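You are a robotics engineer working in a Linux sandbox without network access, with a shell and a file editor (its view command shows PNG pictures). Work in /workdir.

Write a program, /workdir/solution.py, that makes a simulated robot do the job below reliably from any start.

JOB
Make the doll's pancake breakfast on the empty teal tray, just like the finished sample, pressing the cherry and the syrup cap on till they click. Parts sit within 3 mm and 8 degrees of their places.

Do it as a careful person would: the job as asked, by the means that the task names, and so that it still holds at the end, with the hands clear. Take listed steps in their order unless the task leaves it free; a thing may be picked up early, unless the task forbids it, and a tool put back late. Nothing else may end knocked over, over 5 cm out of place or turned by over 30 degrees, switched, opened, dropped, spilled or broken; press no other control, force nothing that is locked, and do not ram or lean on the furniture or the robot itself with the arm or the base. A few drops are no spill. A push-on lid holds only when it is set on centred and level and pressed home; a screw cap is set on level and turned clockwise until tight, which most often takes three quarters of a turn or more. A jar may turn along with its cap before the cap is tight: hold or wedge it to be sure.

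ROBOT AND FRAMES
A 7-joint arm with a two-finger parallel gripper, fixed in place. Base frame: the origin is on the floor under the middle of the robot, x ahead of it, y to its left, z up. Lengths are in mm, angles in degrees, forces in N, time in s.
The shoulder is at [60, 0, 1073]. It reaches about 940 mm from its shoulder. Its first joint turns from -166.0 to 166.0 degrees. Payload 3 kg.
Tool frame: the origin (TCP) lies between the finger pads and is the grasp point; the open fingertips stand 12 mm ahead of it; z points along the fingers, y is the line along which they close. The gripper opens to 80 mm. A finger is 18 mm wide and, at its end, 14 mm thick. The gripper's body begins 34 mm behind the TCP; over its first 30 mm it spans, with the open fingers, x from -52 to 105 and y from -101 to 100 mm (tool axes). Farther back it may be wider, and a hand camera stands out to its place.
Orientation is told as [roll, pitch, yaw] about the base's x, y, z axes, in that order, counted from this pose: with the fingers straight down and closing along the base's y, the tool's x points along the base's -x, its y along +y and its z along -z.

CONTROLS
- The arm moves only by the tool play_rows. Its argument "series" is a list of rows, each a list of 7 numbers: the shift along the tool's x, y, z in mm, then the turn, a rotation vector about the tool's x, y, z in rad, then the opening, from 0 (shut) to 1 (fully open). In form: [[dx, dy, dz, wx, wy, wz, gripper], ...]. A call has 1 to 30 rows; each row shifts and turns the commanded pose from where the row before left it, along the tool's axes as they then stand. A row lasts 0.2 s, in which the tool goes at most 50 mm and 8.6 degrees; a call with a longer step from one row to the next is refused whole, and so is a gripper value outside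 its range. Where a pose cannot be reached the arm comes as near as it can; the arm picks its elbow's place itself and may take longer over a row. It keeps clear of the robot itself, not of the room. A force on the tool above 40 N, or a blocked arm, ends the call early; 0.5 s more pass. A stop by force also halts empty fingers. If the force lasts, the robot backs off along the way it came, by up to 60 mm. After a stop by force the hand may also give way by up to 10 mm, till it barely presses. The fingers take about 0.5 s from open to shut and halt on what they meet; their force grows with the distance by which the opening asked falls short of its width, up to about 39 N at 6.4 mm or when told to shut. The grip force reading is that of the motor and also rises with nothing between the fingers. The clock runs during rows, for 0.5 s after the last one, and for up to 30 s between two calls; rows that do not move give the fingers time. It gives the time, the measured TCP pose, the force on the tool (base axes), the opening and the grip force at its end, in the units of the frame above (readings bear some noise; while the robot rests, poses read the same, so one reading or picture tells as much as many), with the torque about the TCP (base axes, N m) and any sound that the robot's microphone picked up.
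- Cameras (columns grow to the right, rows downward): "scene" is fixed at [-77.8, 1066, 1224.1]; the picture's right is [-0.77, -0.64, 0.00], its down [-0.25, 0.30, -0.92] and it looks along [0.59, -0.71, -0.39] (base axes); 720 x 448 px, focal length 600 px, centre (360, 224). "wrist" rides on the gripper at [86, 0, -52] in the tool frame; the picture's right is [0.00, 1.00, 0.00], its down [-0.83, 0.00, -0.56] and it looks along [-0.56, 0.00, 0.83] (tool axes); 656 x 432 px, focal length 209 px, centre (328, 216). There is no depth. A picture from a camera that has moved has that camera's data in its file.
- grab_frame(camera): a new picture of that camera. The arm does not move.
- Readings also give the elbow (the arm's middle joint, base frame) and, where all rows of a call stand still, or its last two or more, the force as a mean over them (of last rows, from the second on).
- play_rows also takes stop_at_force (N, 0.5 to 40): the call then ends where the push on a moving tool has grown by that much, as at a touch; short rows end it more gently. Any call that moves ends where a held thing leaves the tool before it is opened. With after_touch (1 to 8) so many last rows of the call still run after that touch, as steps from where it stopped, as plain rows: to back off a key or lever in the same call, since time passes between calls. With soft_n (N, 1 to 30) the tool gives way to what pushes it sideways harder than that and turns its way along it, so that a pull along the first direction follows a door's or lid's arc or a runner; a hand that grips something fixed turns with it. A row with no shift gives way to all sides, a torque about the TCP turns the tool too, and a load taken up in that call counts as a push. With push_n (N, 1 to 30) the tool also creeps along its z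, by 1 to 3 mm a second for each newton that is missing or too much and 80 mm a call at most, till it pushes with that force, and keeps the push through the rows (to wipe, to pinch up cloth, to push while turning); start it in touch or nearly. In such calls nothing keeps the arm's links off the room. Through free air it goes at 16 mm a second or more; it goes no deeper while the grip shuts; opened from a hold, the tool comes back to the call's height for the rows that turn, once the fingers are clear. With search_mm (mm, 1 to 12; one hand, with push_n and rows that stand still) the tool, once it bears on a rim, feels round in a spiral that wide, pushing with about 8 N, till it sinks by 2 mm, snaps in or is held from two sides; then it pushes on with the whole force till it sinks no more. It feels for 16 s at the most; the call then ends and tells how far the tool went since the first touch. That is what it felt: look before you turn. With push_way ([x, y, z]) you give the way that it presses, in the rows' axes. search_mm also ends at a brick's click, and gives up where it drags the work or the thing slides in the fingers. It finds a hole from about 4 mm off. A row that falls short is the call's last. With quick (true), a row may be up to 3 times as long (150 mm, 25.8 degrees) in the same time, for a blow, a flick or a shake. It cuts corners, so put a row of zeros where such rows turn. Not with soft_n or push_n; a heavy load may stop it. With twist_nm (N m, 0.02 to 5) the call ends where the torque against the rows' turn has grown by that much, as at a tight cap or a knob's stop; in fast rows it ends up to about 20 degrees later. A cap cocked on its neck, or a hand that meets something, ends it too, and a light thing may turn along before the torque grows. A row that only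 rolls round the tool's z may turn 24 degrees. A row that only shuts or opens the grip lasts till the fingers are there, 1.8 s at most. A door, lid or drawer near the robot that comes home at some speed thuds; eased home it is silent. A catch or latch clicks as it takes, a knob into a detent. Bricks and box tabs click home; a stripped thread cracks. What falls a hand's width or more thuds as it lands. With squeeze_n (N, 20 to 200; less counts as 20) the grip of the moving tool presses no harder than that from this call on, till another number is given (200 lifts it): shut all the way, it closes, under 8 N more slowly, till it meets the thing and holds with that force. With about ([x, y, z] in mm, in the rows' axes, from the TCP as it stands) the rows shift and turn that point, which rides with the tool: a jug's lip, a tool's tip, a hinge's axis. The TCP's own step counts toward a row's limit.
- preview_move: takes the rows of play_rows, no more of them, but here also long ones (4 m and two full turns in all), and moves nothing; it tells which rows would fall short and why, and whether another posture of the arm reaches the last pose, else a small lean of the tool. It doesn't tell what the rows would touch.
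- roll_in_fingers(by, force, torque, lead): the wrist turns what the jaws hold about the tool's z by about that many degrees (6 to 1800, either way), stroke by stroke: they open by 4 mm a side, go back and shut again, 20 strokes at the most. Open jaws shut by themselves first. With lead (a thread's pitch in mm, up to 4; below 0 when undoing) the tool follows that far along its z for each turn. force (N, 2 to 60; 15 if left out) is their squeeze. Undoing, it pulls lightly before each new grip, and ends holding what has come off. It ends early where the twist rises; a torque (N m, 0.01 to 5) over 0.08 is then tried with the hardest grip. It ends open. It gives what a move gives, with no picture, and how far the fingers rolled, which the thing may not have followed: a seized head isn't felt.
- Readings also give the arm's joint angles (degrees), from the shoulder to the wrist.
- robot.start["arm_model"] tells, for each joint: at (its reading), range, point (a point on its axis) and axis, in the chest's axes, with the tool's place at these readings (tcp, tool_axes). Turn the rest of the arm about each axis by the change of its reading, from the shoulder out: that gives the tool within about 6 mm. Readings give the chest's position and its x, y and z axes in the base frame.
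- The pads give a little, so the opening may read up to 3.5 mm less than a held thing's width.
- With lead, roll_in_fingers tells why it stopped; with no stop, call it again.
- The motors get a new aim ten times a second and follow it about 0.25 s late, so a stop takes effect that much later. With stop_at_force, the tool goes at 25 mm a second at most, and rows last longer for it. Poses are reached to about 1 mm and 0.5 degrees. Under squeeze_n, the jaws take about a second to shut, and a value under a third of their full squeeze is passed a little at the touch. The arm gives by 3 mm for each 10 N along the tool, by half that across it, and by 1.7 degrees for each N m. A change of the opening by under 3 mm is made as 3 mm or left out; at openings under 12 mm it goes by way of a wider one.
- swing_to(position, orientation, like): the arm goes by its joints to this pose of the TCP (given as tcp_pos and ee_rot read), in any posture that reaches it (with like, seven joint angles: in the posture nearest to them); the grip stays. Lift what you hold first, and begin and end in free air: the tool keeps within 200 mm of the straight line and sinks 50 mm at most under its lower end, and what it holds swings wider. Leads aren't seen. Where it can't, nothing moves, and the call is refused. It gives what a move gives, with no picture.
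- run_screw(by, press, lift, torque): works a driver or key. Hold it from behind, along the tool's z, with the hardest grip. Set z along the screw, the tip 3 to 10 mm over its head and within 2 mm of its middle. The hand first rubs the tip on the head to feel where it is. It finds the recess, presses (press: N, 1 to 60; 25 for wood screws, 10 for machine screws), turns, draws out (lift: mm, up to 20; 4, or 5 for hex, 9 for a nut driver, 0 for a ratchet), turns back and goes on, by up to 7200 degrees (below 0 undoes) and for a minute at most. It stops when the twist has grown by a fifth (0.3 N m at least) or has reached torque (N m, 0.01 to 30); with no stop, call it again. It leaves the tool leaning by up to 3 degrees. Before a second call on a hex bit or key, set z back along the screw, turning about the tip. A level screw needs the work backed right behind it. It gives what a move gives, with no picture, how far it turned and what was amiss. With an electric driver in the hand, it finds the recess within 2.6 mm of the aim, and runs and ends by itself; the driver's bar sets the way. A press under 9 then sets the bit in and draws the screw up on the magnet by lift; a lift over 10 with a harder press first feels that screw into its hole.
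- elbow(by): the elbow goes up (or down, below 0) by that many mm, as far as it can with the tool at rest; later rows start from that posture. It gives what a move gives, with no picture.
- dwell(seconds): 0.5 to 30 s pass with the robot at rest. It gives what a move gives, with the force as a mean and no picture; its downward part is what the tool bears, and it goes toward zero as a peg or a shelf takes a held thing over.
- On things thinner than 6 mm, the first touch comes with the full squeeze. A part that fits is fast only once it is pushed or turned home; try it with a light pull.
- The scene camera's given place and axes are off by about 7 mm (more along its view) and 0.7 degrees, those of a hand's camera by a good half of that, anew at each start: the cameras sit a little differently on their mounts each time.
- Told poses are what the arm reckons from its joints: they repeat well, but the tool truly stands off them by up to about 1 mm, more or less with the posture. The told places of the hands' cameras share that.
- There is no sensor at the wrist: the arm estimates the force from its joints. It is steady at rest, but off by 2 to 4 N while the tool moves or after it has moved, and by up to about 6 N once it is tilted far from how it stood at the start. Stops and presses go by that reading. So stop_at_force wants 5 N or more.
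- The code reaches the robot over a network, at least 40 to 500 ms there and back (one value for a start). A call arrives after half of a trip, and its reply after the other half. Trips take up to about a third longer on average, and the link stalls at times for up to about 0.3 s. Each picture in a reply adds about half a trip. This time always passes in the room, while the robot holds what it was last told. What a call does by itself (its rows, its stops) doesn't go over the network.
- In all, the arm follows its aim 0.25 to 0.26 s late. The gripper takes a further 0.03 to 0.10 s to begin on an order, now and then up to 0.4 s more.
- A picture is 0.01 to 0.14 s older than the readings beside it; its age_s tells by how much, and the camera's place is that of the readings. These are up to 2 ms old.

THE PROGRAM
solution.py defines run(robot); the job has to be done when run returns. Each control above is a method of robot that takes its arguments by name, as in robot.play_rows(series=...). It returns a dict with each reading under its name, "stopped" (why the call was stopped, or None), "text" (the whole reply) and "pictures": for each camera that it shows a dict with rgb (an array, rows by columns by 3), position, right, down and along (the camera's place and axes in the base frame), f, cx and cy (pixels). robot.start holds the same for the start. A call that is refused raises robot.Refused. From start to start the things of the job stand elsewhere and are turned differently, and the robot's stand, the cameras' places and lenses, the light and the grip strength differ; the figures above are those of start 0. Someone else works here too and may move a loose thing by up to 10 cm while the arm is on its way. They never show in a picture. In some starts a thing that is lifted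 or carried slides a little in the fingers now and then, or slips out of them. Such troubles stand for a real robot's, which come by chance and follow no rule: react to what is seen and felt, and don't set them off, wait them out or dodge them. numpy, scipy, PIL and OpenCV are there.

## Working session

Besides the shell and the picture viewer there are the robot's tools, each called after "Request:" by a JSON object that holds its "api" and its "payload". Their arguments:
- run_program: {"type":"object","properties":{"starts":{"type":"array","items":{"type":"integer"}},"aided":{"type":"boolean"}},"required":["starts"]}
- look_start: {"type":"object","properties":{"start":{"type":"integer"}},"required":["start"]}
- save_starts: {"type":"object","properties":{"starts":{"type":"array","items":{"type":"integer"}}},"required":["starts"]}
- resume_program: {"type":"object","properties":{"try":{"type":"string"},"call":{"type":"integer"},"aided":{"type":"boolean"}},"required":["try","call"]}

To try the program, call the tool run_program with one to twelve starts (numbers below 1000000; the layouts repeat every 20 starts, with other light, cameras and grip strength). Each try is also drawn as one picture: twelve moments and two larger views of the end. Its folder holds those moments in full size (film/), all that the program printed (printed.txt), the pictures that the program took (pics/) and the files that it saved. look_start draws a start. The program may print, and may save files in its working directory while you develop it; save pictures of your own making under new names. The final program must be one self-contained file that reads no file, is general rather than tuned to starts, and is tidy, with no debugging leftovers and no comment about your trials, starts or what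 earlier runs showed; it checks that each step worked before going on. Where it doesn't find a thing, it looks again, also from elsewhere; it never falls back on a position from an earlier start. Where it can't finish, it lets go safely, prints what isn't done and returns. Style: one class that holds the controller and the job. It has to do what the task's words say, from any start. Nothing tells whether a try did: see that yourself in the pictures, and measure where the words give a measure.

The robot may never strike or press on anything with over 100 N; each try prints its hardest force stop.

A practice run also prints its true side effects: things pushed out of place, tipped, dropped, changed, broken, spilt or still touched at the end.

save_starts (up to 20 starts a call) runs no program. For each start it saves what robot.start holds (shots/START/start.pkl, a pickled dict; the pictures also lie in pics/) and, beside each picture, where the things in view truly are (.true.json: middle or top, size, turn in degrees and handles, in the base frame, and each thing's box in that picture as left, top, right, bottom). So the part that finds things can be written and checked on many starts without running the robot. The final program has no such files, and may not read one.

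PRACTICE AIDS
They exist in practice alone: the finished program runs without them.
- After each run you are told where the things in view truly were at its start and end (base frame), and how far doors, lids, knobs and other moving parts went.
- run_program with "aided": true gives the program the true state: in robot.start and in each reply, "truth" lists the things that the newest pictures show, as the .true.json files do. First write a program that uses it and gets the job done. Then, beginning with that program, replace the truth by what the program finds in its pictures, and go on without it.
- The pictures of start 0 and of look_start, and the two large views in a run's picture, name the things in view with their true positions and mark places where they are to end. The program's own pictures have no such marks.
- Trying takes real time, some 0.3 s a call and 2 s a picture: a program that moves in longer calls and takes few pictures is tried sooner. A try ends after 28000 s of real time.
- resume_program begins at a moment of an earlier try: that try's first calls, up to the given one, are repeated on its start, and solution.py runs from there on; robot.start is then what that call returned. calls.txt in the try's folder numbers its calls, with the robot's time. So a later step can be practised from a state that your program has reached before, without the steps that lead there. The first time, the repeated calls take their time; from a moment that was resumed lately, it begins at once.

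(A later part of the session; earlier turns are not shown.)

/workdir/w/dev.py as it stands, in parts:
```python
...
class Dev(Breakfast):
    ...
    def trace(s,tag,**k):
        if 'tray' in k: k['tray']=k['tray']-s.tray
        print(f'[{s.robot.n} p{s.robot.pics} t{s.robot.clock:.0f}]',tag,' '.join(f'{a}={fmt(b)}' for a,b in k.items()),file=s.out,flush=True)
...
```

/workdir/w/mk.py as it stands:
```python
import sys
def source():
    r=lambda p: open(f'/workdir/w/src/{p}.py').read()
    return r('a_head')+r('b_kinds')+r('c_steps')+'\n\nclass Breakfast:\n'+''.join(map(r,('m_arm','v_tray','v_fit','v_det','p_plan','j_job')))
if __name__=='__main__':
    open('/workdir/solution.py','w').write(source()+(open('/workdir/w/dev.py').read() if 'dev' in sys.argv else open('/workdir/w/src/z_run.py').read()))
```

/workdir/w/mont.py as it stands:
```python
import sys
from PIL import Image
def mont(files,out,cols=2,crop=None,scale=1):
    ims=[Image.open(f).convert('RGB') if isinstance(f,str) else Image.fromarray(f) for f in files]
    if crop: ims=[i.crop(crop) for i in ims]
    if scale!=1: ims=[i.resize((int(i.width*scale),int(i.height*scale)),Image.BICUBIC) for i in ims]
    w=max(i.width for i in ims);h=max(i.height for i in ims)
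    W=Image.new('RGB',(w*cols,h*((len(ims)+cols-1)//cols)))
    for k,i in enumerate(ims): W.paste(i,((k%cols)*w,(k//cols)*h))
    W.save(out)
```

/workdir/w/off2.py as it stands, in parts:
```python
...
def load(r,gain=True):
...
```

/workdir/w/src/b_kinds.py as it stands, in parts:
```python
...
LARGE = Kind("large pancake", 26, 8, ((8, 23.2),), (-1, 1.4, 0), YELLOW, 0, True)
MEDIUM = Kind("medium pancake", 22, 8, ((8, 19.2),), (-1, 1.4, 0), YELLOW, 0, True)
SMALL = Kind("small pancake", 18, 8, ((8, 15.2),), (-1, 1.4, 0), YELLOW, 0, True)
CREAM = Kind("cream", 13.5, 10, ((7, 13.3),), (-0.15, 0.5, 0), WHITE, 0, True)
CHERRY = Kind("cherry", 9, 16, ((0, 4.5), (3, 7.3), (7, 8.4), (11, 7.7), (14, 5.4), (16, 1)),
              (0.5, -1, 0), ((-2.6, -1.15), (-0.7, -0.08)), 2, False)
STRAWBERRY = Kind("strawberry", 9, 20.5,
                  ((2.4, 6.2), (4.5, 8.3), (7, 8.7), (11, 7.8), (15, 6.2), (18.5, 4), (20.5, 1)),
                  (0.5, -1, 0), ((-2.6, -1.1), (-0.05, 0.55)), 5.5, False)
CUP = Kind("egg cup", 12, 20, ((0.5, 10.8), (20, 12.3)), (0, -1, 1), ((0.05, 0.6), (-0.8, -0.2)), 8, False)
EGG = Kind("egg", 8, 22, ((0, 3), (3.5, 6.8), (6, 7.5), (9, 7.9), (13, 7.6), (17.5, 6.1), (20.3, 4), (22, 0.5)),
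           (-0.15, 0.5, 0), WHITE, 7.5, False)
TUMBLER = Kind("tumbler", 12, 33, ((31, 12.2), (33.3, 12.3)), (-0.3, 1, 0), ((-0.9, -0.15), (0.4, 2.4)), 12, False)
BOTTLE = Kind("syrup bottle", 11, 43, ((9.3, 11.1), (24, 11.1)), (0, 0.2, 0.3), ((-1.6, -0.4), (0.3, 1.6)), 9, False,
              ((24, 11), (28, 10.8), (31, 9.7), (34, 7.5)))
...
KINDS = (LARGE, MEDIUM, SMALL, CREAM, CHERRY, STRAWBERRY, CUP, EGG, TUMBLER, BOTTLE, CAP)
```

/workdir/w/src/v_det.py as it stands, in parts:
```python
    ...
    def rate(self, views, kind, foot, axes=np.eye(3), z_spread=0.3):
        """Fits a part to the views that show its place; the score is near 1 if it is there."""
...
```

Request:
{"api": "run_program", "payload": {"starts": [0,5,6,9,12,14], "aided": true}}

```text
start 0: the program crashed; ended at 233 s after 104 calls; force stops 0; side effects: none; picture: runs/011_start0/film.png
truly, at the start (base frame, mm): doll breakfast tray middle [559.0, 474.0, 799.0], turned -45.0 degrees; large foam pancake middle [491.0, 646.0, 764.0], turned -106.0 degrees; large foam pancake middle [629.0, 289.0, 764.0], turned -2.0 degrees; medium foam pancake middle [815.0, 320.0, 764.0], turned -119.0 degrees; medium foam pancake middle [374.0, 487.0, 764.0], turned -23.0 degrees; small foam pancake middle [684.0, 366.0, 764.0], turned -90.0 degrees; small foam pancake middle [488.0, 303.0, 764.0], turned -147.0 degrees; foam cream swirl middle [431.0, 390.0, 765.0], turned 100.0 degrees; toy strawberry middle [404.0, 432.0, 770.0], turned 134.0 degrees; toy strawberry middle [450.0, 562.0, 770.0], turned -163.0 degrees; toy strawberry middle [762.0, 128.0, 770.0], turned 131.0 degrees; doll egg cup middle [678.0, 230.0, 770.0], turned 130.0 degrees; toy egg middle [592.0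, 234.0, 771.0], turned -69.0 degrees; toy juice tumbler middle [862.0, 215.0, 776.0], turned 95.0 degrees; toy syrup bottle middle [536.0, 343.0, 781.0], turned 75.0 degrees; toy cherry middle [310.0, 511.0, 768.0], turned 112.0 degrees
truly, at the end (base frame, mm): doll breakfast tray middle [559.0, 474.0, 799.0], turned -45.0 degrees; large foam pancake middle [491.0, 646.0, 764.0], turned -106.0 degrees; large foam pancake middle [629.0, 289.0, 764.0], turned -2.0 degrees; medium foam pancake middle [815.0, 320.0, 764.0], turned -119.0 degrees; medium foam pancake middle [374.0, 487.0, 764.0], turned -23.0 degrees; small foam pancake middle [684.0, 366.0, 764.0], turned -90.0 degrees; small foam pancake middle [488.0, 303.0, 764.0], turned -147.0 degrees; foam cream swirl middle [431.0, 390.0, 765.0], turned 100.0 degrees; toy strawberry middle [404.0, 432.0, 770.0], turned 134.0 degrees; toy strawberry middle [450.0, 562.0, 770.0], turned -163.0 degrees; toy strawberry middle [762.0, 128.0, 770.0], turned 131.0 degrees; doll egg cup middle [678.0, 230.0, 770.0], turned 130.0 degrees; toy egg middle [592.0, 234.0, 771.0], turned -69.0 degrees; toy juice tumbler middle [762.0, 302.0, 776.0], turned -41.0 degrees; toy syrup bottle middle [599.0, 491.0, 790.0], turned -40.0 degrees; toy cherry middle [310.0, 511.0, 768.0], turned 112.0 degrees
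the syrup bottle does not show clearly
the arm was held up (fell short)
Traceback (most recent call last):
  File "solution.py", line 918, in build
    self.place(step)
    ~~~~~~~~~~^^^^^^
  File "solution.py", line 846, in place
    self.carry(seat + (depth + 14) * UP, plan.attitude)
    ~~~~~~~~~~^^^^^^^^^^^^^^^^^^^^^^^^^^^^^^^^^^^^^^^^^
  File "solution.py", line 820, in carry
    self.move(np.r_[goal[:2], height], attitude, step=30)
    ~~~~~~~~~^^^^^^^^^^^^^^^^^^^^^^^^^^^^^^^^^^^^^^^^^^^^
  File "solution.py", line 220, in move
    raise Trouble(f"the arm was held up ({stopped})")
<run_path>.Trouble: the arm was held up (fell short)

During handling of the above exception, another exception occurred:

Traceback (most recent call last):
  File "solution.py", line 1006, in run
    Dev(robot).run()
    ~~~~~~~~~~~~~~^^
  File "solution.py", line 1001, in run
    super().run()
    ~~~~~~~~~~~^^
  File "solution.py", line 934, in run
    self.build(step)
    ~~~~~~~~~~^^^^^^
  File "solution.py", line 925, in build
    self.recover()
    ~~~~~~~~~~~~^^
  File "solution.py", line 912, in recover
    self.rise()
    ~~~~~~~~~^^
  File "solution.py", line 227, in rise
    self.move(np.r_[self.aim[:2], self.tray[2] + height], step=step)
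    ~~~~~~~~~^^^^^^^^^^^^^^^^^^^^^^^^^^^^^^^^^^^^^^^^^^^^^^^^^^^^^^^
  File "solution.py", line 220, in move
    raise Trouble(f"the arm was held up ({stopped})")
<run_path>.Trouble: the arm was held up (fell short)

start 5: the program ran to its end; ended at 770 s after 378 calls; force stops 0; side effects: none; picture: runs/011_start5/film.png
truly, at the start (base frame, mm): doll breakfast tray middle [577.0, 457.0, 799.0], turned -45.0 degrees; large foam pancake middle [454.0, 404.0, 764.0], turned -66.0 degrees; large foam pancake middle [584.0, 254.0, 764.0], turned -50.0 degrees; medium foam pancake middle [722.0, 197.0, 764.0], turned -125.0 degrees; medium foam pancake middle [436.0, 549.0, 764.0], turned 0.0 degrees; small foam pancake middle [876.0, 252.0, 764.0], turned -84.0 degrees; small foam pancake middle [816.0, 76.0, 764.0], turned -14.0 degrees; foam cream swirl middle [486.0, 614.0, 765.0], turned -72.0 degrees; toy strawberry middle [497.0, 304.0, 770.0], turned 166.0 degrees; toy strawberry middle [687.0, 354.0, 770.0], turned -28.0 degrees; toy strawberry middle [544.0, 340.0, 770.0], turned -31.0 degrees; doll egg cup middle [853.0, 163.0, 770.0], turned 121.0 degrees; toy egg middle [715.0, 281.0, 771.0], turned 80.0 degrees; toy juice tumbler middle [758.0, 113.0, 776.0], turned 179.0 degrees; toy syrup bottle middle [648.0, 321.0, 781.0], turned -91.0 degrees; toy cherry middle [407.0, 473.0, 768.0], turned 34.0 degrees
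truly, at the end (base frame, mm): doll breakfast tray middle [577.0, 457.0, 799.0], turned -45.0 degrees; large foam pancake middle [538.0, 496.0, 777.0], turned 60.0 degrees; large foam pancake middle [538.0, 496.0, 785.0], turned 15.0 degrees; medium foam pancake middle [538.0, 497.0, 801.0], turned -52.0 degrees; medium foam pancake middle [538.0, 497.0, 793.0], turned 31.0 degrees; small foam pancake middle [538.0, 496.0, 817.0], turned -146.0 degrees; small foam pancake middle [538.0, 496.0, 809.0], turned 71.0 degrees; foam cream swirl middle [538.0, 496.0, 826.0], turned -107.0 degrees; toy strawberry middle [606.0, 368.0, 781.0], turned 25.0 degrees; toy strawberry middle [555.0, 418.0, 781.0], turned 113.0 degrees; toy strawberry middle [581.0, 393.0, 781.0], turned -165.0 degrees; doll egg cup middle [613.0, 424.0, 779.0], turned -68.0 degrees; toy egg middle [614.0, 424.0, 791.0], turned -33.0 degrees; toy juice tumbler middle [665.0, 427.0, 785.0], turned 106.0 degrees; toy syrup bottle middle [617.0, 475.0, 790.0], turned -41.0 degrees; toy cherry middle [538.0, 496.0, 840.0], turned 97.0 degrees
not done: []
JUDGE [] 1.2 t=770 pics=100

start 6: the program crashed; ended at 166 s after 78 calls; force stops 0; side effects: none; picture: runs/011_start6/film.png
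truly, at the start (base frame, mm): doll breakfast tray middle [577.0, 471.0, 799.0], turned -45.0 degrees; large foam pancake middle [417.0, 556.0, 764.0], turned -45.0 degrees; large foam pancake middle [748.0, 187.0, 764.0], turned -45.0 degrees; medium foam pancake middle [766.0, 279.0, 764.0], turned -114.0 degrees; medium foam pancake middle [415.0, 409.0, 764.0], turned -44.0 degrees; small foam pancake middle [878.0, 244.0, 764.0], turned 39.0 degrees; small foam pancake middle [689.0, 339.0, 764.0], turned -99.0 degrees; foam cream swirl middle [516.0, 370.0, 765.0], turned 55.0 degrees; toy strawberry middle [642.0, 290.0, 770.0], turned -8.0 degrees; toy strawberry middle [510.0, 600.0, 770.0], turned -14.0 degrees; toy strawberry middle [683.0, 228.0, 770.0], turned -44.0 degrees; doll egg cup middle [535.0, 273.0, 770.0], turned 32.0 degrees; toy egg middle [483.0, 285.0, 771.0], turned 101.0 degrees; toy juice tumbler middle [896.0, 182.0, 776.0], turned -34.0 degrees; toy syrup bottle middle [700.0, 149.0, 781.0], turned -168.0 degrees; toy cherry middle [464.0, 619.0, 768.0], turned -171.0 degrees
truly, at the end (base frame, mm): doll breakfast tray middle [577.0, 471.0, 799.0], turned -45.0 degrees; large foam pancake middle [417.0, 556.0, 764.0], turned -45.0 degrees; large foam pancake middle [748.0, 187.0, 764.0], turned -45.0 degrees; medium foam pancake middle [766.0, 279.0, 764.0], turned -114.0 degrees; medium foam pancake middle [415.0, 409.0, 764.0], turned -44.0 degrees; small foam pancake middle [878.0, 244.0, 764.0], turned 39.0 degrees; small foam pancake middle [689.0, 339.0, 764.0], turned -99.0 degrees; foam cream swirl middle [516.0, 370.0, 765.0], turned 55.0 degrees; toy strawberry middle [642.0, 290.0, 770.0], turned -8.0 degrees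; toy strawberry middle [510.0, 600.0, 770.0], turned -14.0 degrees; toy strawberry middle [683.0, 228.0, 770.0], turned -44.0 degrees; doll egg cup middle [535.0, 273.0, 770.0], turned 32.0 degrees; toy egg middle [483.0, 285.0, 771.0], turned 101.0 degrees; toy juice tumbler middle [816.0, 283.0, 772.0], turned -164.0 degrees; toy syrup bottle middle [616.0, 489.0, 790.0], turned -48.0 degrees; toy cherry middle [464.0, 619.0, 768.0], turned -171.0 degrees
the arm was held up (fell short)
Traceback (most recent call last):
  File "solution.py", line 918, in build
    self.place(step)
    ~~~~~~~~~~^^^^^^
  File "solution.py", line 846, in place
    self.carry(seat + (depth + 14) * UP, plan.attitude)
    ~~~~~~~~~~^^^^^^^^^^^^^^^^^^^^^^^^^^^^^^^^^^^^^^^^^
  File "solution.py", line 820, in carry
    self.move(np.r_[goal[:2], height], attitude, step=30)
    ~~~~~~~~~^^^^^^^^^^^^^^^^^^^^^^^^^^^^^^^^^^^^^^^^^^^^
  File "solution.py", line 220, in move
    raise Trouble(f"the arm was held up ({stopped})")
<run_path>.Trouble: the arm was held up (fell short)

During handling of the above exception, another exception occurred:

Traceback (most recent call last):
  File "solution.py", line 1006, in run
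    Dev(robot).run()
    ~~~~~~~~~~~~~~^^
  File "solution.py", line 1001, in run
    super().run()
    ~~~~~~~~~~~^^
  File "solution.py", line 934, in run
    self.build(step)
    ~~~~~~~~~~^^^^^^
  File "solution.py", line 925, in build
    self.recover()
    ~~~~~~~~~~~~^^
  File "solution.py", line 912, in recover
    self.rise()
    ~~~~~~~~~^^
  File "solution.py", line 227, in rise
    self.move(np.r_[self.aim[:2], self.tray[2] + height], step=step)
    ~~~~~~~~~^^^^^^^^^^^^^^^^^^^^^^^^^^^^^^^^^^^^^^^^^^^^^^^^^^^^^^^
  File "solution.py", line 220, in move
    raise Trouble(f"the arm was held up ({stopped})")
<run_path>.Trouble: the arm was held up (fell short)

start 9: the program ran to its end; ended at 726 s after 398 calls; force stops 0; side effects: none; picture: runs/011_start9/film.png
truly, at the start (base frame, mm): doll breakfast tray middle [488.0, 403.0, 799.0], turned -45.0 degrees; large foam pancake middle [300.0, 430.0, 764.0], turned -65.0 degrees; large foam pancake middle [810.0, 164.0, 764.0], turned -72.0 degrees; medium foam pancake middle [616.0, 254.0, 764.0], turned 43.0 degrees; medium foam pancake middle [375.0, 282.0, 764.0], turned -102.0 degrees; small foam pancake middle [722.0, 42.0, 764.0], turned 147.0 degrees; small foam pancake middle [474.0, 213.0, 764.0], turned 19.0 degrees; foam cream swirl middle [351.0, 365.0, 765.0], turned -83.0 degrees; toy strawberry middle [539.0, 192.0, 770.0], turned -136.0 degrees; toy strawberry middle [446.0, 296.0, 770.0], turned -20.0 degrees; toy strawberry middle [649.0, 216.0, 770.0], turned -22.0 degrees; doll egg cup middle [594.0, 105.0, 770.0], turned -23.0 degrees; toy egg middle [661.0, 131.0, 771.0], turned 67.0 degrees; toy juice tumbler middle [593.0, 193.0, 776.0], turned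 -134.0 degrees; toy syrup bottle middle [693.0, 266.0, 781.0], turned 64.0 degrees; toy cherry middle [184.0, 523.0, 768.0], turned 93.0 degrees
truly, at the end (base frame, mm): doll breakfast tray middle [487.0, 403.0, 799.0], turned -45.0 degrees; large foam pancake middle [448.0, 442.0, 777.0], turned -36.0 degrees; large foam pancake middle [448.0, 442.0, 785.0], turned 3.0 degrees; medium foam pancake middle [448.0, 442.0, 793.0], turned 108.0 degrees; medium foam pancake middle [449.0, 442.0, 801.0], turned -75.0 degrees; small foam pancake middle [448.0, 442.0, 817.0], turned -111.0 degrees; small foam pancake middle [449.0, 442.0, 809.0], turned 75.0 degrees; foam cream swirl middle [448.0, 442.0, 826.0], turned -45.0 degrees; toy strawberry middle [491.0, 339.0, 781.0], turned 130.0 degrees; toy strawberry middle [517.0, 313.0, 781.0], turned -168.0 degrees; toy strawberry middle [465.0, 364.0, 781.0], turned 133.0 degrees; doll egg cup middle [524.0, 369.0, 779.0], turned -49.0 degrees; toy egg middle [524.0, 370.0, 791.0], turned -29.0 degrees; toy juice tumbler middle [575.0, 372.0, 785.0], turned 143.0 degrees; toy syrup bottle middle [527.0, 421.0, 790.0], turned -38.0 degrees; toy cherry middle [449.0, 442.0, 840.0], turned 107.0 degrees
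the bottle's label faces the wrong way
not done: []
JUDGE [] 1.3 t=725 pics=106

start 12: the program ran to its end; ended at 666 s after 387 calls; force stops 0; side effects: none; picture: runs/011_start12/film.png
truly, at the start (base frame, mm): doll breakfast tray middle [589.0, 439.0, 799.0], turned -46.0 degrees; large foam pancake middle [453.0, 523.0, 764.0], turned -45.0 degrees; large foam pancake middle [631.0, 221.0, 764.0], turned -4.0 degrees; medium foam pancake middle [762.0, 62.0, 764.0], turned 142.0 degrees; medium foam pancake middle [420.0, 385.0, 764.0], turned 145.0 degrees; small foam pancake middle [898.0, 230.0, 764.0], turned -65.0 degrees; small foam pancake middle [796.0, 143.0, 764.0], turned -24.0 degrees; foam cream swirl middle [511.0, 312.0, 765.0], turned 61.0 degrees; toy strawberry middle [437.0, 448.0, 770.0], turned -6.0 degrees; toy strawberry middle [749.0, 340.0, 770.0], turned -151.0 degrees; toy strawberry middle [708.0, 163.0, 770.0], turned 99.0 degrees; doll egg cup middle [719.0, 279.0, 770.0], turned -125.0 degrees; toy egg middle [730.0, 213.0, 771.0], turned -70.0 degrees; toy juice tumbler middle [667.0, 311.0, 776.0], turned 37.0 degrees; toy syrup bottle middle [795.0, 244.0, 781.0], turned -90.0 degrees; toy cherry middle [334.0, 493.0, 768.0], turned -134.0 degrees
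truly, at the end (base frame, mm): doll breakfast tray middle [588.0, 439.0, 799.0], turned -46.0 degrees; large foam pancake middle [550.0, 478.0, 777.0], turned -22.0 degrees; large foam pancake middle [550.0, 478.0, 785.0], turned 63.0 degrees; medium foam pancake middle [550.0, 478.0, 793.0], turned -119.0 degrees; medium foam pancake middle [550.0, 478.0, 801.0], turned -174.0 degrees; small foam pancake middle [550.0, 478.0, 809.0], turned -148.0 degrees; small foam pancake middle [550.0, 479.0, 817.0], turned 57.0 degrees; foam cream swirl middle [550.0, 479.0, 826.0], turned 117.0 degrees; toy strawberry middle [590.0, 375.0, 781.0], turned -146.0 degrees; toy strawberry middle [615.0, 348.0, 781.0], turned 70.0 degrees; toy strawberry middle [565.0, 400.0, 781.0], turned -98.0 degrees; doll egg cup middle [624.0, 404.0, 779.0], turned -168.0 degrees; toy egg middle [624.0, 404.0, 791.0], turned -176.0 degrees; toy juice tumbler middle [675.0, 406.0, 785.0], turned -82.0 degrees; toy syrup bottle middle [629.0, 455.0, 790.0], turned -52.0 degrees; toy cherry middle [550.0, 478.0, 840.0], turned -108.0 degrees
not done: []
JUDGE [] 1.3 t=666 pics=100

start 14: the program ran to its end; ended at 767 s after 387 calls; force stops 0; side effects: none; picture: runs/011_start14/film.png
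truly, at the start (base frame, mm): doll breakfast tray middle [537.0, 70.0, 799.0], turned -92.0 degrees; large foam pancake middle [497.0, 258.0, 764.0], turned -91.0 degrees; large foam pancake middle [388.0, -209.0, 764.0], turned -151.0 degrees; medium foam pancake middle [534.0, -131.0, 764.0], turned -53.0 degrees; medium foam pancake middle [343.0, 208.0, 764.0], turned 109.0 degrees; small foam pancake middle [553.0, -237.0, 764.0], turned -129.0 degrees; small foam pancake middle [428.0, -20.0, 764.0], turned -91.0 degrees; foam cream swirl middle [426.0, 186.0, 765.0], turned 20.0 degrees; toy strawberry middle [412.0, 247.0, 770.0], turned -39.0 degrees; toy strawberry middle [375.0, 124.0, 770.0], turned 147.0 degrees; toy strawberry middle [462.0, -196.0, 770.0], turned -103.0 degrees; doll egg cup middle [468.0, -308.0, 770.0], turned 52.0 degrees; toy egg middle [430.0, 93.0, 771.0], turned -144.0 degrees; toy juice tumbler middle [369.0, -61.0, 776.0], turned -105.0 degrees; toy syrup bottle middle [447.0, -117.0, 781.0], turned 82.0 degrees; toy cherry middle [367.0, 425.0, 768.0], turned 52.0 degrees
truly, at the end (base frame, mm): doll breakfast tray middle [537.0, 70.0, 799.0], turned -92.0 degrees; large foam pancake middle [539.0, 125.0, 785.0], turned -75.0 degrees; large foam pancake middle [539.0, 125.0, 777.0], turned -74.0 degrees; medium foam pancake middle [539.0, 125.0, 801.0], turned 19.0 degrees; medium foam pancake middle [539.0, 125.0, 793.0], turned 117.0 degrees; small foam pancake middle [539.0, 126.0, 817.0], turned -74.0 degrees; small foam pancake middle [539.0, 126.0, 809.0], turned -46.0 degrees; foam cream swirl middle [539.0, 126.0, 826.0], turned 3.0 degrees; toy strawberry middle [491.0, -12.0, 781.0], turned 132.0 degrees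; toy strawberry middle [493.0, 60.0, 781.0], turned -97.0 degrees; toy strawberry middle [493.0, 24.0, 781.0], turned 147.0 degrees; doll egg cup middle [538.0, 19.0, 779.0], turned 131.0 degrees; toy egg middle [537.0, 20.0, 791.0], turned 69.0 degrees; toy juice tumbler middle [573.0, -15.0, 785.0], turned 159.0 degrees; toy syrup bottle middle [576.0, 53.0, 790.0], turned -94.0 degrees; toy cherry middle [367.0, 425.0, 768.0], turned 52.0 degrees
the arm was held up (fell short)
the arm was held up (fell short)
the arm was held up (fell short)
the arm was held up (fell short)
not done: ['cherry']
JUDGE ['cherry [-293.9,-182.3,-71.0] tilt 0 yaw 144.0'] 353.0 t=766 pics=95
```

```bash
cd /workdir/runs; for s in 0 6; do tail -5 011_start$s/trace.txt | cut -c1-200; tail -7 011_start$s/moves.txt | cut -c1-220; echo; done; grep -n "cherry\|trouble" 011_start14/trace.txt | tail -9 | cut -c1-150; n=$(grep trouble 011_start14/trace.txt | head -1 | sed 's/\[\([0-9]*\).*/\1/'); awk -v n=$n '$1>=n-3 && $1<=n+2' 011_start14/moves.txt | cut -c1-200; tail -4 011_start0/calls.txt | cut -c1-600
```

```text
[86 p36 t200] label error=-1.06 shown=0.90
[86 p36 t200] grasp kind=tumbler at=[862.9,213.6,761.9] score=0.67 room=41.84 att=(194.90,20)
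[93 p38 t214] near foot=[862.8,214.7,763.9] kind=tumbler scores=(0.58,0.98)
[98 p39 t222] picked yaw=None foot=[-9.1,0.0,24.6] seen=([-12.5,0.3,27.0],0.90) w=22.90 f=22.40
[100 p39 t229] trouble text=the arm was held up (fell short)
97 3 None 222.1 [862.9, 214.8, 790.2] [-0.1, 20.0, -165.2] [0.5, 0.7, 0.2] 22.9 22.4 None [] 
99 3 None 223.8 [862.7, 214.6, 816.9] [-0.1, 19.9, -165.2] [0.8, 0.5, -0.6] 22.9 23.3 None [] | tumbler [-5.3,-0.5,12.9] tilt 0 yaw 95.0
100 30 None 228.6 [760.2, 319.8, 816.6] [-0.2, 20.5, 88.1] [-0.8, -0.2, -1.7] 22.9 22.8 None [] | tumbler [-4.9,0.3,12.7] tilt 1 yaw -12.0
101 19 None 229.5 [759.4, 319.3, 816.2] [-0.2, 20.2, 86.8] [-0.9, 1.3, -1.4] 22.7 22.7 None [] | tumbler [-5.2,0.5,12.2] tilt 0 yaw -13.0
102 12 None 230.8 [765.7, 289.8, 817.2] [-0.3, 19.7, 77.9] [-1.1, 0.6, -1.0] 22.7 22.8 None [] | tumbler [-4.7,-0.2,12.3] tilt 0 yaw -22.0
103 3 None 232.3 [765.8, 289.6, 817.3] [-0.3, 19.7, 77.9] [-1.0, 0.6, -0.5] 30.7 0.1 None [] 
104 22 None 233.3 [764.0, 288.8, 818.0] [-0.3, 19.7, 76.2] [-1.3, 1.3, -0.1] 30.7 0.1 None [] 

[60 p24 t134] label error=1.17 shown=0.90
[60 p24 t134] grasp kind=tumbler at=[896.4,180.9,761.7] score=0.86 room=16.02 att=(192.20,30)
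[67 p26 t147] near foot=[896.1,181.6,763.3] kind=tumbler scores=(1.00,1.00)
[72 p27 t155] picked yaw=None foot=[-13.4,-0.0,23.3] seen=([-15.6,0.2,24.5],0.93) w=22.70 f=21.90
[74 p27 t161] trouble text=the arm was held up (fell short)
71 3 None 155.4 [896.0, 181.4, 790.1] [0.1, 30.1, -167.7] [0.7, -0.2, 1.0] 22.7 21.9 None [] 
73 3 None 157.1 [895.8, 181.6, 816.9] [-0.1, 29.8, -167.9] [1.4, -1.6, 0.1] 22.7 21.5 None [] | tumbler [-6.7,-0.3,12.2] tilt 0 yaw -34.0
74 30 None 160.8 [822.7, 261.5, 817.1] [0.1, 29.7, 114.6] [-0.7, 0.5, 0.3] 22.7 21.7 None [] | tumbler [-6.5,-0.1,12.5] tilt 0 yaw -111.0
75 26 None 162.3 [822.1, 261.3, 817.8] [0.0, 29.7, 113.7] [-0.3, 0.3, -0.4] 22.7 21.4 None [] | tumbler [-6.6,0.2,12.1] tilt 0 yaw -112.0
76 10 None 163.2 [821.7, 260.2, 817.5] [0.0, 29.7, 113.2] [-1.2, -1.0, 0.2] 22.7 21.4 None [] | tumbler [-6.4,-0.2,11.9] tilt 0 yaw -113.0
77 3 None 164.7 [821.6, 260.3, 817.5] [0.0, 29.7, 113.2] [-1.2, -1.0, 0.4] 30.7 0.1 None [] 
78 27 None 165.8 [821.3, 260.1, 817.5] [-0.2, 29.7, 112.7] [-1.0, -0.2, 0.9] 30.7 0.1 None [] 

97:[354 p89 t704] grasp kind=cherry at=[366.6,425.7,759.9] score=0.80 room=35.58 att=(99.25,0)
98:[355 p89 t708] trouble text=the arm was held up (fell short)
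99:[356 p89 t709] grasp kind=cherry at=[366.6,425.7,759.9] score=0.80 room=35.58 att=(99.25,0)
100:[357 p89 t711] trouble text=the arm was held up (fell short)
101:[358 p89 t712] grasp kind=cherry at=[366.6,425.7,759.9] score=0.80 room=35.58 att=(99.25,0)
102:[359 p89 t714] trouble text=the arm was held up (fell short)
103:[360 p89 t716] grasp kind=cherry at=[366.6,425.7,759.9] score=0.80 room=35.58 att=(99.25,0)
104:[361 p89 t717] trouble text=the arm was held up (fell short)
126:[387 p95 t766] judge kind=cherry off=[-293.9,-182.3,-71.0] tilt=0 yaw=144.00
352 4 None 702.0 [538.2, 126.4, 854.9] [0.1, 0.3, 89.5] [-0.2, 1.0, -1.3] 32.6 0.1 None [] 
353 3 None 703.5 [537.7, 125.9, 895.6] [0.0, 0.0, 89.9] [-0.4, 2.1, -0.1] 32.6 0.1 None [] 
355 15 None 707.8 [429.0, 468.3, 883.0] [0.1, -0.1, 99.3] [-0.8, 1.4, 0.4] 27.6 0.0 None [] 
356 3 None 709.2 [428.8, 468.3, 883.2] [0.0, -0.1, 99.3] [-0.6, 1.3, 0.7] 35.8 0.0 None [] 
357 3 None 710.9 [428.7, 468.3, 883.2] [0.1, -0.1, 99.3] [-0.7, 1.3, 0.8] 28.3 0.1 None [] 
101 229.5 s play_rows
102 230.8 s play_rows
103 232.3 s play_rows
104 233.3 s play_rows
```

```bash
cd /workdir; cat > solution.py <<'E'
import numpy as np
def run(robot):
    s=robot.start
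    print(s['text'][:900])
    print({k:v for k,v in s.get('arm_model',{}).items() if k in('range',)})
    r=robot.play_rows(series=[[-10,0,0,0,0,0,.4]]*2); print(r['text'][:900])
    for d in ([20,0,0],[-20,0,0],[0,20,0],[0,-20,0],[0,0,-20]):
        print(d,robot.preview_move(series=[d+[0,0,0,.4]]*2)['text'][:300])
E
python - <<'E'
import pickle
for k in (0,14):
    s=pickle.load(open(f'/workdir/shots/{k}/start.pkl','rb')); print(s['arm_model']['range'], s['joint angles'], s['arm_model']['point'])
E
```

```text
[[-164.0, 164.0], [-99.0, 99.0], [-164.0, 164.0], [6.0, 174.0], [-164.0, 164.0], [-33.0, 179.0], [-209.0, 119.0]] [39.7, -16.4, 0.2, 142.2, 0.1, 54.2, 39.7] [[60.0, 0.0, 0.0], [60.0, 0.0, 0.0], [-8.6, -56.9, 303.2], [52.1, -6.2, 326.4], [328.2, 224.2, 168.6], [328.2, 224.2, 168.6], [395.8, 280.6, 61.6]]
[[-164.0, 164.0], [-99.0, 99.0], [-164.0, 164.0], [6.0, 174.0], [-164.0, 164.0], [-33.0, 179.0], [-209.0, 119.0]] [48.3, -16.9, 0.4, 139.4, 0.1, 57.5, 48.5] [[60.0, 0.0, 0.0], [60.0, 0.0, 0.0], [-1.0, -68.5, 302.4], [51.1, -9.2, 326.3], [294.3, 267.0, 189.4], [294.3, 267.0, 189.4], [352.5, 333.0, 82.3]]
```

Request:
{"api": "resume_program", "payload": {"try": "011_start14", "call": 355}}

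```text
start 14: the program ran to its end; ended at 711 s after 6 calls; force stops 0; side effects: none; picture: runs/012_start14/film.png
truly, at the start (base frame, mm): doll breakfast tray middle [537.0, 70.0, 799.0], turned -92.0 degrees; large foam pancake middle [497.0, 258.0, 764.0], turned -91.0 degrees; large foam pancake middle [388.0, -209.0, 764.0], turned -151.0 degrees; medium foam pancake middle [534.0, -131.0, 764.0], turned -53.0 degrees; medium foam pancake middle [343.0, 208.0, 764.0], turned 109.0 degrees; small foam pancake middle [553.0, -237.0, 764.0], turned -129.0 degrees; small foam pancake middle [428.0, -20.0, 764.0], turned -91.0 degrees; foam cream swirl middle [426.0, 186.0, 765.0], turned 20.0 degrees; toy strawberry middle [412.0, 247.0, 770.0], turned -39.0 degrees; toy strawberry middle [375.0, 124.0, 770.0], turned 147.0 degrees; toy strawberry middle [462.0, -196.0, 770.0], turned -103.0 degrees; doll egg cup middle [468.0, -308.0, 770.0], turned 52.0 degrees; toy egg middle [430.0, 93.0, 771.0], turned -144.0 degrees; toy juice tumbler middle [369.0, -61.0, 776.0], turned -105.0 degrees; toy syrup bottle middle [447.0, -117.0, 781.0], turned 82.0 degrees; toy cherry middle [367.0, 425.0, 768.0], turned 52.0 degrees
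truly, at the end (base frame, mm): doll breakfast tray middle [537.0, 70.0, 799.0], turned -92.0 degrees; large foam pancake middle [539.0, 125.0, 785.0], turned -75.0 degrees; large foam pancake middle [539.0, 125.0, 777.0], turned -74.0 degrees; medium foam pancake middle [539.0, 125.0, 801.0], turned 19.0 degrees; medium foam pancake middle [539.0, 125.0, 793.0], turned 117.0 degrees; small foam pancake middle [539.0, 126.0, 817.0], turned -74.0 degrees; small foam pancake middle [539.0, 126.0, 809.0], turned -46.0 degrees; foam cream swirl middle [539.0, 126.0, 826.0], turned 3.0 degrees; toy strawberry middle [491.0, -12.0, 781.0], turned 132.0 degrees; toy strawberry middle [493.0, 60.0, 781.0], turned -97.0 degrees; toy strawberry middle [493.0, 24.0, 781.0], turned 147.0 degrees; doll egg cup middle [538.0, 19.0, 779.0], turned 131.0 degrees; toy egg middle [537.0, 20.0, 791.0], turned 69.0 degrees; toy juice tumbler middle [573.0, -15.0, 785.0], turned 159.0 degrees; toy syrup bottle middle [576.0, 54.0, 790.0], turned -94.0 degrees; toy cherry middle [367.0, 425.0, 768.0], turned 52.0 degrees
clock: 707.8
tcp_pos: [429.2, 468.5, 883.1]
ee_rot: [0.1, -0.1, 99.3]
ft_force: [-0.8, 1.4, 0.4]
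torque: [-0.04, -0.14, 0.18]
gripper_width: 27.6
finger_force: 0.2
joint angles: [163.7, -84.5, -91.0, 111.1, -85.1, 87.0, -4.7]
elbow: [385.2, -8.9, 1101.8]
out of reach, approached as far as the arm can: row 13 (row 13: joint 1 at its end (1 is at the shoulder); short by 25.0 mm and 0.0 degrees)
joints allow a turn about the tool's z of: [120.0, -200.0]
chest position: [0.1, -0.1, 1073.0]
chest axes: [[1.0, -0.0001, 0.0], [0.0001, 1.0, 0.0], [0.0, 0.0, 1.0]]
{'range': [[-164.0, 164.0], [-99.0, 99.0], [-164.0, 164.0], [6.0, 174.0], [-164.0, 164.0], [-33.0, 179.0], [-209.0, 119.0]]}
clock: 708.8
tcp_pos: [428.9, 468.5, 883.3]
ee_rot: [0.0, -0.1, 99.3]
ft_force: [-0.6, 1.4, 0.6]
torque: [-0.03, -0.12, 0.17]
gripper_width: 31.7
finger_force: 0.0
joint angles: [163.7, -84.4, -91.0, 111.1, -85.0, 86.9, -4.7]
elbow: [385.1, -9.2, 1103.0]
out of reach, approached as far as the arm can: row 1 (row 1: joint 1 at its end (1 is at the shoulder); short by 10.0 mm and 0.0 degrees)
joints allow a turn about the tool's z of: [120.0, -200.0]
chest position: [0.1, -0.1, 1073.0]
chest axes: [[1.0, 0.0, 0.0], [0.0, 1.0, 0.0], [0.0, 0.0, 1.0]]
[20, 0, 0] every row is in reach
[-20, 0, 0] would fall short: row 1, 2 (row 1: joint 1 at its end (1 is at the shoulder); short by 20.0 mm and 0.0 degrees; another posture of the arm reaches the last pose)
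[0, 20, 0] every row is in reach
[0, -20, 0] would fall short: row 1, 2 (row 1: joint 1 at its end (1 is at the shoulder); short by 15.0 mm and 0.0 degrees; another posture of the arm reaches the last pose)
[0, 0, -20] every row is in reach
```

```bash
cd /workdir; cat > solution.py <<'E'
import numpy as np
def run(robot):
    for by in (400,400,100):
        r=robot.elbow(by=by); print(r['clock'],r['tcp_pos'],r['ee_rot'],r['joint angles'],r['elbow'],r['stopped'],r['text'].split('\n')[9:11])
    for k in range(3):
      for w in (.3,-.3):
        r=robot.play_rows(series=[[0,0,0,0,0,w,.4]]*6); print(r['clock'],r['ee_rot'],r['joint angles'],r['elbow'])
E
```

```text
(no output)
```

Request:
{"api": "resume_program", "payload": {"try": "011_start14", "call": 355}}

```text
start 14: the program ran to its end; ended at 724 s after 9 calls; force stops 0; side effects: none; picture: runs/013_start14/film.png
truly, at the start (base frame, mm): doll breakfast tray middle [537.0, 70.0, 799.0], turned -92.0 degrees; large foam pancake middle [497.0, 258.0, 764.0], turned -91.0 degrees; large foam pancake middle [388.0, -209.0, 764.0], turned -151.0 degrees; medium foam pancake middle [534.0, -131.0, 764.0], turned -53.0 degrees; medium foam pancake middle [343.0, 208.0, 764.0], turned 109.0 degrees; small foam pancake middle [553.0, -237.0, 764.0], turned -129.0 degrees; small foam pancake middle [428.0, -20.0, 764.0], turned -91.0 degrees; foam cream swirl middle [426.0, 186.0, 765.0], turned 20.0 degrees; toy strawberry middle [412.0, 247.0, 770.0], turned -39.0 degrees; toy strawberry middle [375.0, 124.0, 770.0], turned 147.0 degrees; toy strawberry middle [462.0, -196.0, 770.0], turned -103.0 degrees; doll egg cup middle [468.0, -308.0, 770.0], turned 52.0 degrees;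 toy egg middle [430.0, 93.0, 771.0], turned -144.0 degrees; toy juice tumbler middle [369.0, -61.0, 776.0], turned -105.0 degrees; toy syrup bottle middle [447.0, -117.0, 781.0], turned 82.0 degrees; toy cherry middle [367.0, 425.0, 768.0], turned 52.0 degrees
truly, at the end (base frame, mm): doll breakfast tray middle [537.0, 70.0, 799.0], turned -92.0 degrees; large foam pancake middle [539.0, 125.0, 785.0], turned -75.0 degrees; large foam pancake middle [539.0, 125.0, 777.0], turned -74.0 degrees; medium foam pancake middle [539.0, 125.0, 801.0], turned 19.0 degrees; medium foam pancake middle [539.0, 125.0, 793.0], turned 117.0 degrees; small foam pancake middle [539.0, 126.0, 817.0], turned -74.0 degrees; small foam pancake middle [539.0, 126.0, 809.0], turned -46.0 degrees; foam cream swirl middle [539.0, 126.0, 826.0], turned 3.0 degrees; toy strawberry middle [491.0, -12.0, 781.0], turned 132.0 degrees; toy strawberry middle [493.0, 60.0, 781.0], turned -97.0 degrees; toy strawberry middle [493.0, 24.0, 781.0], turned 147.0 degrees; doll egg cup middle [538.0, 19.0, 779.0], turned 131.0 degrees; toy egg middle [537.0, 20.0, 791.0], turned 69.0 degrees; toy juice tumbler middle [573.0, -15.0, 785.0], turned 159.0 degrees; toy syrup bottle middle [576.0, 54.0, 790.0], turned -94.0 degrees; toy cherry middle [367.0, 425.0, 768.0], turned 52.0 degrees
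708.9 [428.9, 468.5, 883.5] [0.0, -0.2, 99.3] [163.7, -83.1, -91.7, 111.1, -84.1, 85.8, -4.8] [385.1, -9.2, 1109.0] None ['out of reach, approached as far as the arm can: row 1', 'chest position: [0.1, -0.1, 1073.0]']
710.0 [428.9, 468.4, 883.4] [0.1, -0.2, 99.3] [163.7, -83.1, -91.7, 111.1, -84.1, 85.8, -4.8] [385.1, -9.2, 1109.0] None ['out of reach, approached as far as the arm can: row 1', 'chest position: [0.1, -0.1, 1073.0]']
711.1 [428.9, 468.4, 883.4] [0.1, -0.2, 99.3] [163.7, -83.1, -91.7, 111.1, -84.1, 85.8, -4.8] [385.1, -9.2, 1109.0] None ['out of reach, approached as far as the arm can: row 1', 'chest position: [0.1, -0.1, 1073.0]']
713.2 [0.1, -0.2, -4.4] [163.7, -84.1, -91.1, 111.2, -85.1, 86.7, 99.1] [385.0, -9.0, 1103.8]
715.3 [0.2, -0.1, 99.3] [163.7, -83.8, -91.3, 111.1, -84.5, 86.5, -4.8] [385.0, -8.8, 1105.1]
717.3 [0.2, -0.1, -4.1] [163.6, -83.9, -91.2, 111.2, -84.9, 86.5, 98.7] [385.0, -8.8, 1105.1]
719.3 [0.2, 0.0, 99.4] [163.8, -83.8, -91.3, 111.0, -84.4, 86.6, -4.9] [385.0, -8.8, 1105.1]
721.5 [0.2, -0.1, -4.3] [163.6, -84.2, -91.0, 111.3, -85.1, 86.8, 99.0] [385.0, -10.1, 1103.1]
723.6 [0.0, -0.2, 99.6] [163.7, -83.9, -91.2, 111.2, -84.7, 86.5, -4.9] [385.0, -8.9, 1105.0]
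```

```bash
cd /workdir; cat > solution.py <<'E'
import numpy as np
def run(robot):
    show=lambda r: print(r['clock'],r['tcp_pos'],r['ee_rot'],r['joint angles'],r['elbow'],r['stopped'],r['gripper_width'],r['text'].split('\n')[9:10])
    r=robot.play_rows(series=[[0,0,-30,0,0,0,.4]]*2); show(r)
    h=52
    r=robot.swing_to(position=[429,468,945],orientation=[0,0,99.3],like=[h,15,0,120,0,70,h-99.3]); show(r)
    r=robot.swing_to(position=[429,468,945],orientation=[0,0,99.3],like=[h,15,0,120,0,70,h-99.3]); show(r)
    a=np.radians(99.3); R=np.array([[-np.cos(a),-np.sin(a),0],[-np.sin(a),np.cos(a),0],[0,0,-1]]).T
    def go(d,n): 
        show(robot.play_rows(series=[list((np.array(d)/n)@R)+[0,0,0,.4]]*n))
    go([0,0,-60],2)
    for k in range(2):
        go([-150,-200,0],8); go([120,-200,0],8); go([230,0,0],8); go([-200,400,0],14)
    r=robot.elbow(by=100); show(r)
E
```

```text
(no output)
```

Request:
{"api": "resume_program", "payload": {"try": "011_start14", "call": 355}}

```text
start 14: the program ran to its end; ended at 739 s after 13 calls; force stops 0; side effects: none; picture: runs/014_start14/film.png
truly, at the start (base frame, mm): doll breakfast tray middle [537.0, 70.0, 799.0], turned -92.0 degrees; large foam pancake middle [497.0, 258.0, 764.0], turned -91.0 degrees; large foam pancake middle [388.0, -209.0, 764.0], turned -151.0 degrees; medium foam pancake middle [534.0, -131.0, 764.0], turned -53.0 degrees; medium foam pancake middle [343.0, 208.0, 764.0], turned 109.0 degrees; small foam pancake middle [553.0, -237.0, 764.0], turned -129.0 degrees; small foam pancake middle [428.0, -20.0, 764.0], turned -91.0 degrees; foam cream swirl middle [426.0, 186.0, 765.0], turned 20.0 degrees; toy strawberry middle [412.0, 247.0, 770.0], turned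 -39.0 degrees; toy strawberry middle [375.0, 124.0, 770.0], turned 147.0 degrees; toy strawberry middle [462.0, -196.0, 770.0], turned -103.0 degrees; doll egg cup middle [468.0, -308.0, 770.0], turned 52.0 degrees; toy egg middle [430.0, 93.0, 771.0], turned -144.0 degrees; toy juice tumbler middle [369.0, -61.0, 776.0], turned -105.0 degrees; toy syrup bottle middle [447.0, -117.0, 781.0], turned 82.0 degrees; toy cherry middle [367.0, 425.0, 768.0], turned 52.0 degrees
truly, at the end (base frame, mm): doll breakfast tray middle [537.0, 70.0, 799.0], turned -92.0 degrees; large foam pancake middle [539.0, 125.0, 785.0], turned -75.0 degrees; large foam pancake middle [539.0, 125.0, 777.0], turned -74.0 degrees; medium foam pancake middle [539.0, 125.0, 801.0], turned 19.0 degrees; medium foam pancake middle [539.0, 125.0, 793.0], turned 117.0 degrees; small foam pancake middle [539.0, 126.0, 817.0], turned -74.0 degrees; small foam pancake middle [539.0, 126.0, 809.0], turned -46.0 degrees; foam cream swirl middle [539.0, 126.0, 826.0], turned 3.0 degrees; toy strawberry middle [491.0, -12.0, 781.0], turned 132.0 degrees; toy strawberry middle [493.0, 60.0, 781.0], turned -97.0 degrees; toy strawberry middle [493.0, 24.0, 781.0], turned 147.0 degrees; doll egg cup middle [538.0, 19.0, 779.0], turned 131.0 degrees; toy egg middle [537.0, 20.0, 791.0], turned 69.0 degrees; toy juice tumbler middle [573.0, -15.0, 785.0], turned 159.0 degrees; toy syrup bottle middle [576.0, 54.0, 790.0], turned -94.0 degrees; toy cherry middle [367.0, 425.0, 768.0], turned 52.0 degrees
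709.0 [428.8, 468.2, 943.4] [0.1, -0.2, 99.3] [163.7, -81.2, -85.4, 110.0, -80.1, 91.1, -5.2] [382.1, -9.1, 1127.9] None 31.7 ["joints allow a turn about the tool's z of: [120.0, -200.0]"]
713.2 [428.2, 468.4, 944.5] [0.0, -0.1, 99.5] [70.9, 17.7, -19.9, 116.0, 8.1, 47.5, -53.1] [142.0, 151.1, 1350.1] None 31.7 ['chest position: [0.1, 0.0, 1073.0]']
714.2 [428.4, 468.4, 945.0] [-0.1, -0.1, 99.5] [70.9, 17.7, -19.9, 116.0, 8.1, 47.5, -53.1] [141.9, 151.0, 1351.2] None 31.7 ['chest position: [0.1, -0.1, 1073.0]']
715.5 [429.5, 468.4, 885.1] [-0.1, -0.1, 99.5] [68.9, 23.8, -17.6, 117.1, 10.8, 40.5, -55.0] [155.0, 177.0, 1329.9] None 31.7 ["joints allow a turn about the tool's z of: [200.0, -200.0]"]
717.9 [278.8, 269.0, 885.4] [-0.3, -0.2, 99.5] [66.9, -12.8, -18.2, 165.9, -9.2, 26.3, -42.2] [85.9, -4.0, 1399.0] None 31.7 ["joints allow a turn about the tool's z of: [170.0, -200.0]"]
720.4 [399.4, 68.4, 885.4] [-0.1, -0.2, 99.6] [47.9, -15.5, -41.9, 165.1, -21.7, 28.1, -73.2] [83.9, -55.9, 1394.0] None 31.7 ["joints allow a turn about the tool's z of: [210.0, -160.0]"]
722.9 [630.1, 69.2, 884.8] [0.1, -0.1, 99.5] [45.2, 25.3, -38.9, 121.2, 24.2, 41.3, -109.0] [233.0, 101.0, 1331.0] None 31.7 ["joints allow a turn about the tool's z of: [250.0, -110.0]"]
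726.5 [429.6, 469.2, 884.5] [0.0, 0.2, 99.2] [82.0, 26.6, -31.2, 116.3, 19.9, 42.3, -60.7] [131.0, 197.1, 1324.1] None 31.7 ["joints allow a turn about the tool's z of: [200.0, -160.0]"]
729.0 [279.4, 269.5, 884.5] [-0.3, 0.0, 99.3] [83.8, -14.5, -37.6, 165.2, -19.6, 27.5, -34.7] [108.2, -20.9, 1395.0] None 31.7 ["joints allow a turn about the tool's z of: [170.0, -200.0]"]
731.4 [400.3, 69.3, 885.1] [0.0, -0.1, 99.3] [61.9, -19.8, -58.4, 164.0, -33.7, 31.1, -64.5] [91.0, -92.0, 1385.1] None 31.7 ["joints allow a turn about the tool's z of: [200.0, -170.0]"]
734.0 [630.0, 70.1, 884.5] [0.4, -0.1, 99.3] [55.8, 30.6, -50.1, 120.1, 33.7, 44.9, -114.9] [228.1, 135.1, 1318.0] None 31.7 ["joints allow a turn about the tool's z of: [250.0, -110.0]"]
737.7 [429.7, 470.1, 885.0] [0.2, 0.1, 99.2] [94.3, 31.6, -44.5, 115.2, 31.0, 45.7, -67.8] [102.0, 220.1, 1311.0] None 31.7 ["joints allow a turn about the tool's z of: [200.0, -160.0]"]
739.3 [429.9, 469.4, 884.7] [0.2, 0.0, 99.3] [74.9, 25.0, -23.8, 116.5, 15.2, 41.5, -57.7] [145.1, 185.9, 1327.2] None 31.7 ['out of reach, approached as far as the arm can: row 1']
```

```bash
cd /workdir/w; cat > u5.py <<'E'
from off2 import *
import re,sys,collections
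NAMES={'large foam pancake':LARGE,'medium foam pancake':MEDIUM,'small foam pancake':SMALL,'foam cream swirl':CREAM,'toy strawberry':STRAWBERRY,'doll egg cup':CUP,'toy egg':EGG,'toy juice tumbler':TUMBLER,'toy syrup bottle':BOTTLE,'toy cherry':CHERRY}
BY={k.name:k for k in KINDS}
R=collections.defaultdict(list)
for r in sys.argv[1:]:
    b,V,d=load(r); print(r,'table',b.tray[2].round(1))
    for l in open(f'../runs/{r}/trace.txt'):
        m=re.match(r'\[\d+ p(\d+) t\d+\] near foot=(\S+) kind=(.*) scores',l)
        if not m: continue
        p=int(m[1]); k=BY[m[3]]; foot=np.array(eval(m[2])); vs=[V(p-2),V(p-1)]
        T=[t for t in vs[1].meta['truth'] if NAMES.get(t['name']) is k]
        f0=np.r_[foot[:2],b.tray[2]]
        f,s=b.rate(vs,k,f0); f,s=b.rate(vs,k,np.r_[f[:2],b.tray[2]]); g,_=b.rate(vs,k,f0,z_spread=5)
        c=min((np.array(t['centre']) for t in T),key=lambda c:np.linalg.norm(c-foot)) if T else f
        if c[2]>785 and T: continue
        ax=vs[1].meta['tool']; x=ax[:,0]*[1,1,0]; x/=np.linalg.norm(x)
        R[k.name].append([(f-c)@x,(f-c)@ax[:,1],f[2]-b.tray[2],g[2]-b.tray[2],s]+[b.rate([v],k,f)[1] for v in vs])
for k,a in R.items():
    a=np.array(a); print(f'{k:15}',len(a),a.mean(0)[:5],a.std(0)[:4],a.min(0)[4:])
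E
python u5.py 011_start{0,5,6,9,12,14}; cat ../runs/011_start*/trace.txt | grep -h "label" | cut -c1-100; cat ../runs/011_start*/trace.txt | grep hover | sed 's/.*step=\(.*\) plan.*slide=\(.*\)/\2 \1/' | sort -n | sed -n '1,4p;$p' 
```

```text
011_start0 table 761.1
011_start5 table 760.3
011_start6 table 760.2
011_start9 table 760.7
011_start12 table 760.4
011_start14 table 759.9
syrup bottle    7 [-8.37 -7.89 -0.24 -0.58  0.75] [21.24 19.74  0.27  1.02] [ 0.42  0.73 -0.22]
tumbler         6 [-0.18  0.13  1.07  2.34  0.67] [0.45 0.6  0.65 0.45] [0.52 0.52 0.54]
strawberry      12 [0.14 0.29 0.03 0.02 0.78] [0.62 0.74 0.21 0.29] [0.68 0.5  0.75]
egg cup         4 [0.18 0.44 0.29 0.35 0.89] [0.61 0.53 0.22 0.27] [0.82 0.67 0.96]
egg             4 [0.05 0.55 0.36 0.46 0.98] [0.72 1.01 0.12 0.17] [0.95 0.94 1.  ]
large pancake   8 [-0.39  0.32  0.52  0.62  1.  ] [0.61 0.89 0.19 0.23] [1. 1. 1.]
medium pancake  8 [0.1  0.38 0.46 0.57 1.  ] [0.54 1.05 0.22 0.28] [1. 1. 1.]
small pancake   8 [-0.09  0.42  0.54  0.71  1.  ] [0.58 0.95 0.35 0.45] [1. 1. 1.]
cream           4 [-0.33  0.6   0.53  0.77  0.91] [0.76 0.33 0.15 0.23] [0.9  0.88 0.94]
cherry          3 [-0.02 -0.    0.58  0.77  0.93] [0.25 0.87 0.04 0.08] [0.86 0.96 0.92]
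syrup cap       4 [0.   0.   0.85 2.18 0.83] [0.   0.   0.29 0.63] [0.75 0.83 0.77]
[37 p18 t61] labelfit n=10 e=(-115.06,0.58) true=-120.06
[64 p30 t135] labelfit n=10 e=(-123.06,0.44) true=-120.06
[74 p33 t182] labelfit n=13 e=(-115.06,1.00) true=-121.06
[86 p36 t200] labelfit n=1 e=(-1.06,0.90) true=-5.06
[86 p36 t200] label error=-1.06 shown=0.90
[38 p18 t60] labelfit n=10 e=(39.58,0.38) true=43.58
[49 p21 t112] labelfit n=13 e=(43.58,1.00) true=43.58
[69 p24 t138] labelfit n=1 e=(3.58,0.87) true=5.58
[69 p24 t138] label error=3.58 shown=0.87
[38 p18 t69] labelfit n=10 e=(-176.07,0.27) true=-174.07
[48 p21 t118] labelfit n=13 e=(-176.07,0.27) true=-174.07
[64 p24 t151] labelfit n=1 e=(-0.07,0.87) true=1.93
[64 p24 t151] label error=-0.07 shown=0.87
[37 p18 t70] labelfit n=10 e=(55.21,0.72) true=46.21
[48 p21 t125] labelfit n=13 e=(49.21,1.00) true=46.21
[60 p24 t144] labelfit n=1 e=(-0.79,0.96) true=-2.79
[60 p24 t144] label error=-0.79 shown=0.96
[37 p18 t61] labelfit n=10 e=(117.17,0.69) true=123.17
[48 p21 t112] labelfit n=13 e=(117.17,0.69) true=123.17
[60 p24 t134] labelfit n=1 e=(1.17,0.90) true=3.17
[60 p24 t134] label error=1.17 shown=0.90
[37 p18 t74] labelfit n=10 e=(-96.95,0.44) true=-108.95
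[47 p21 t119] labelfit n=13 e=(-100.95,0.85) true=-108.95
[59 p24 t139] labelfit n=1 e=(-12.95,0.84) true=-18.95
[59 p24 t139] label error=-12.95 shown=0.84
[59 p24 t139] trouble text=the bottle's label faces the wrong way
[61 p24 t142] labelfit n=1 e=(-12.95,0.84) true=-18.95
[71 p27 t156] labelfit n=4 e=(-10.95,0.98) true=-17.95
[83 p30 t172] labelfit n=1 e=(-2.95,0.90) true=-6.95
[83 p30 t172] label error=-2.95 shown=0.90
-1.35 tumbler
-0.74 large pancake
-0.74 large pancake
-0.62 medium pancake
1.41 strawberry
```

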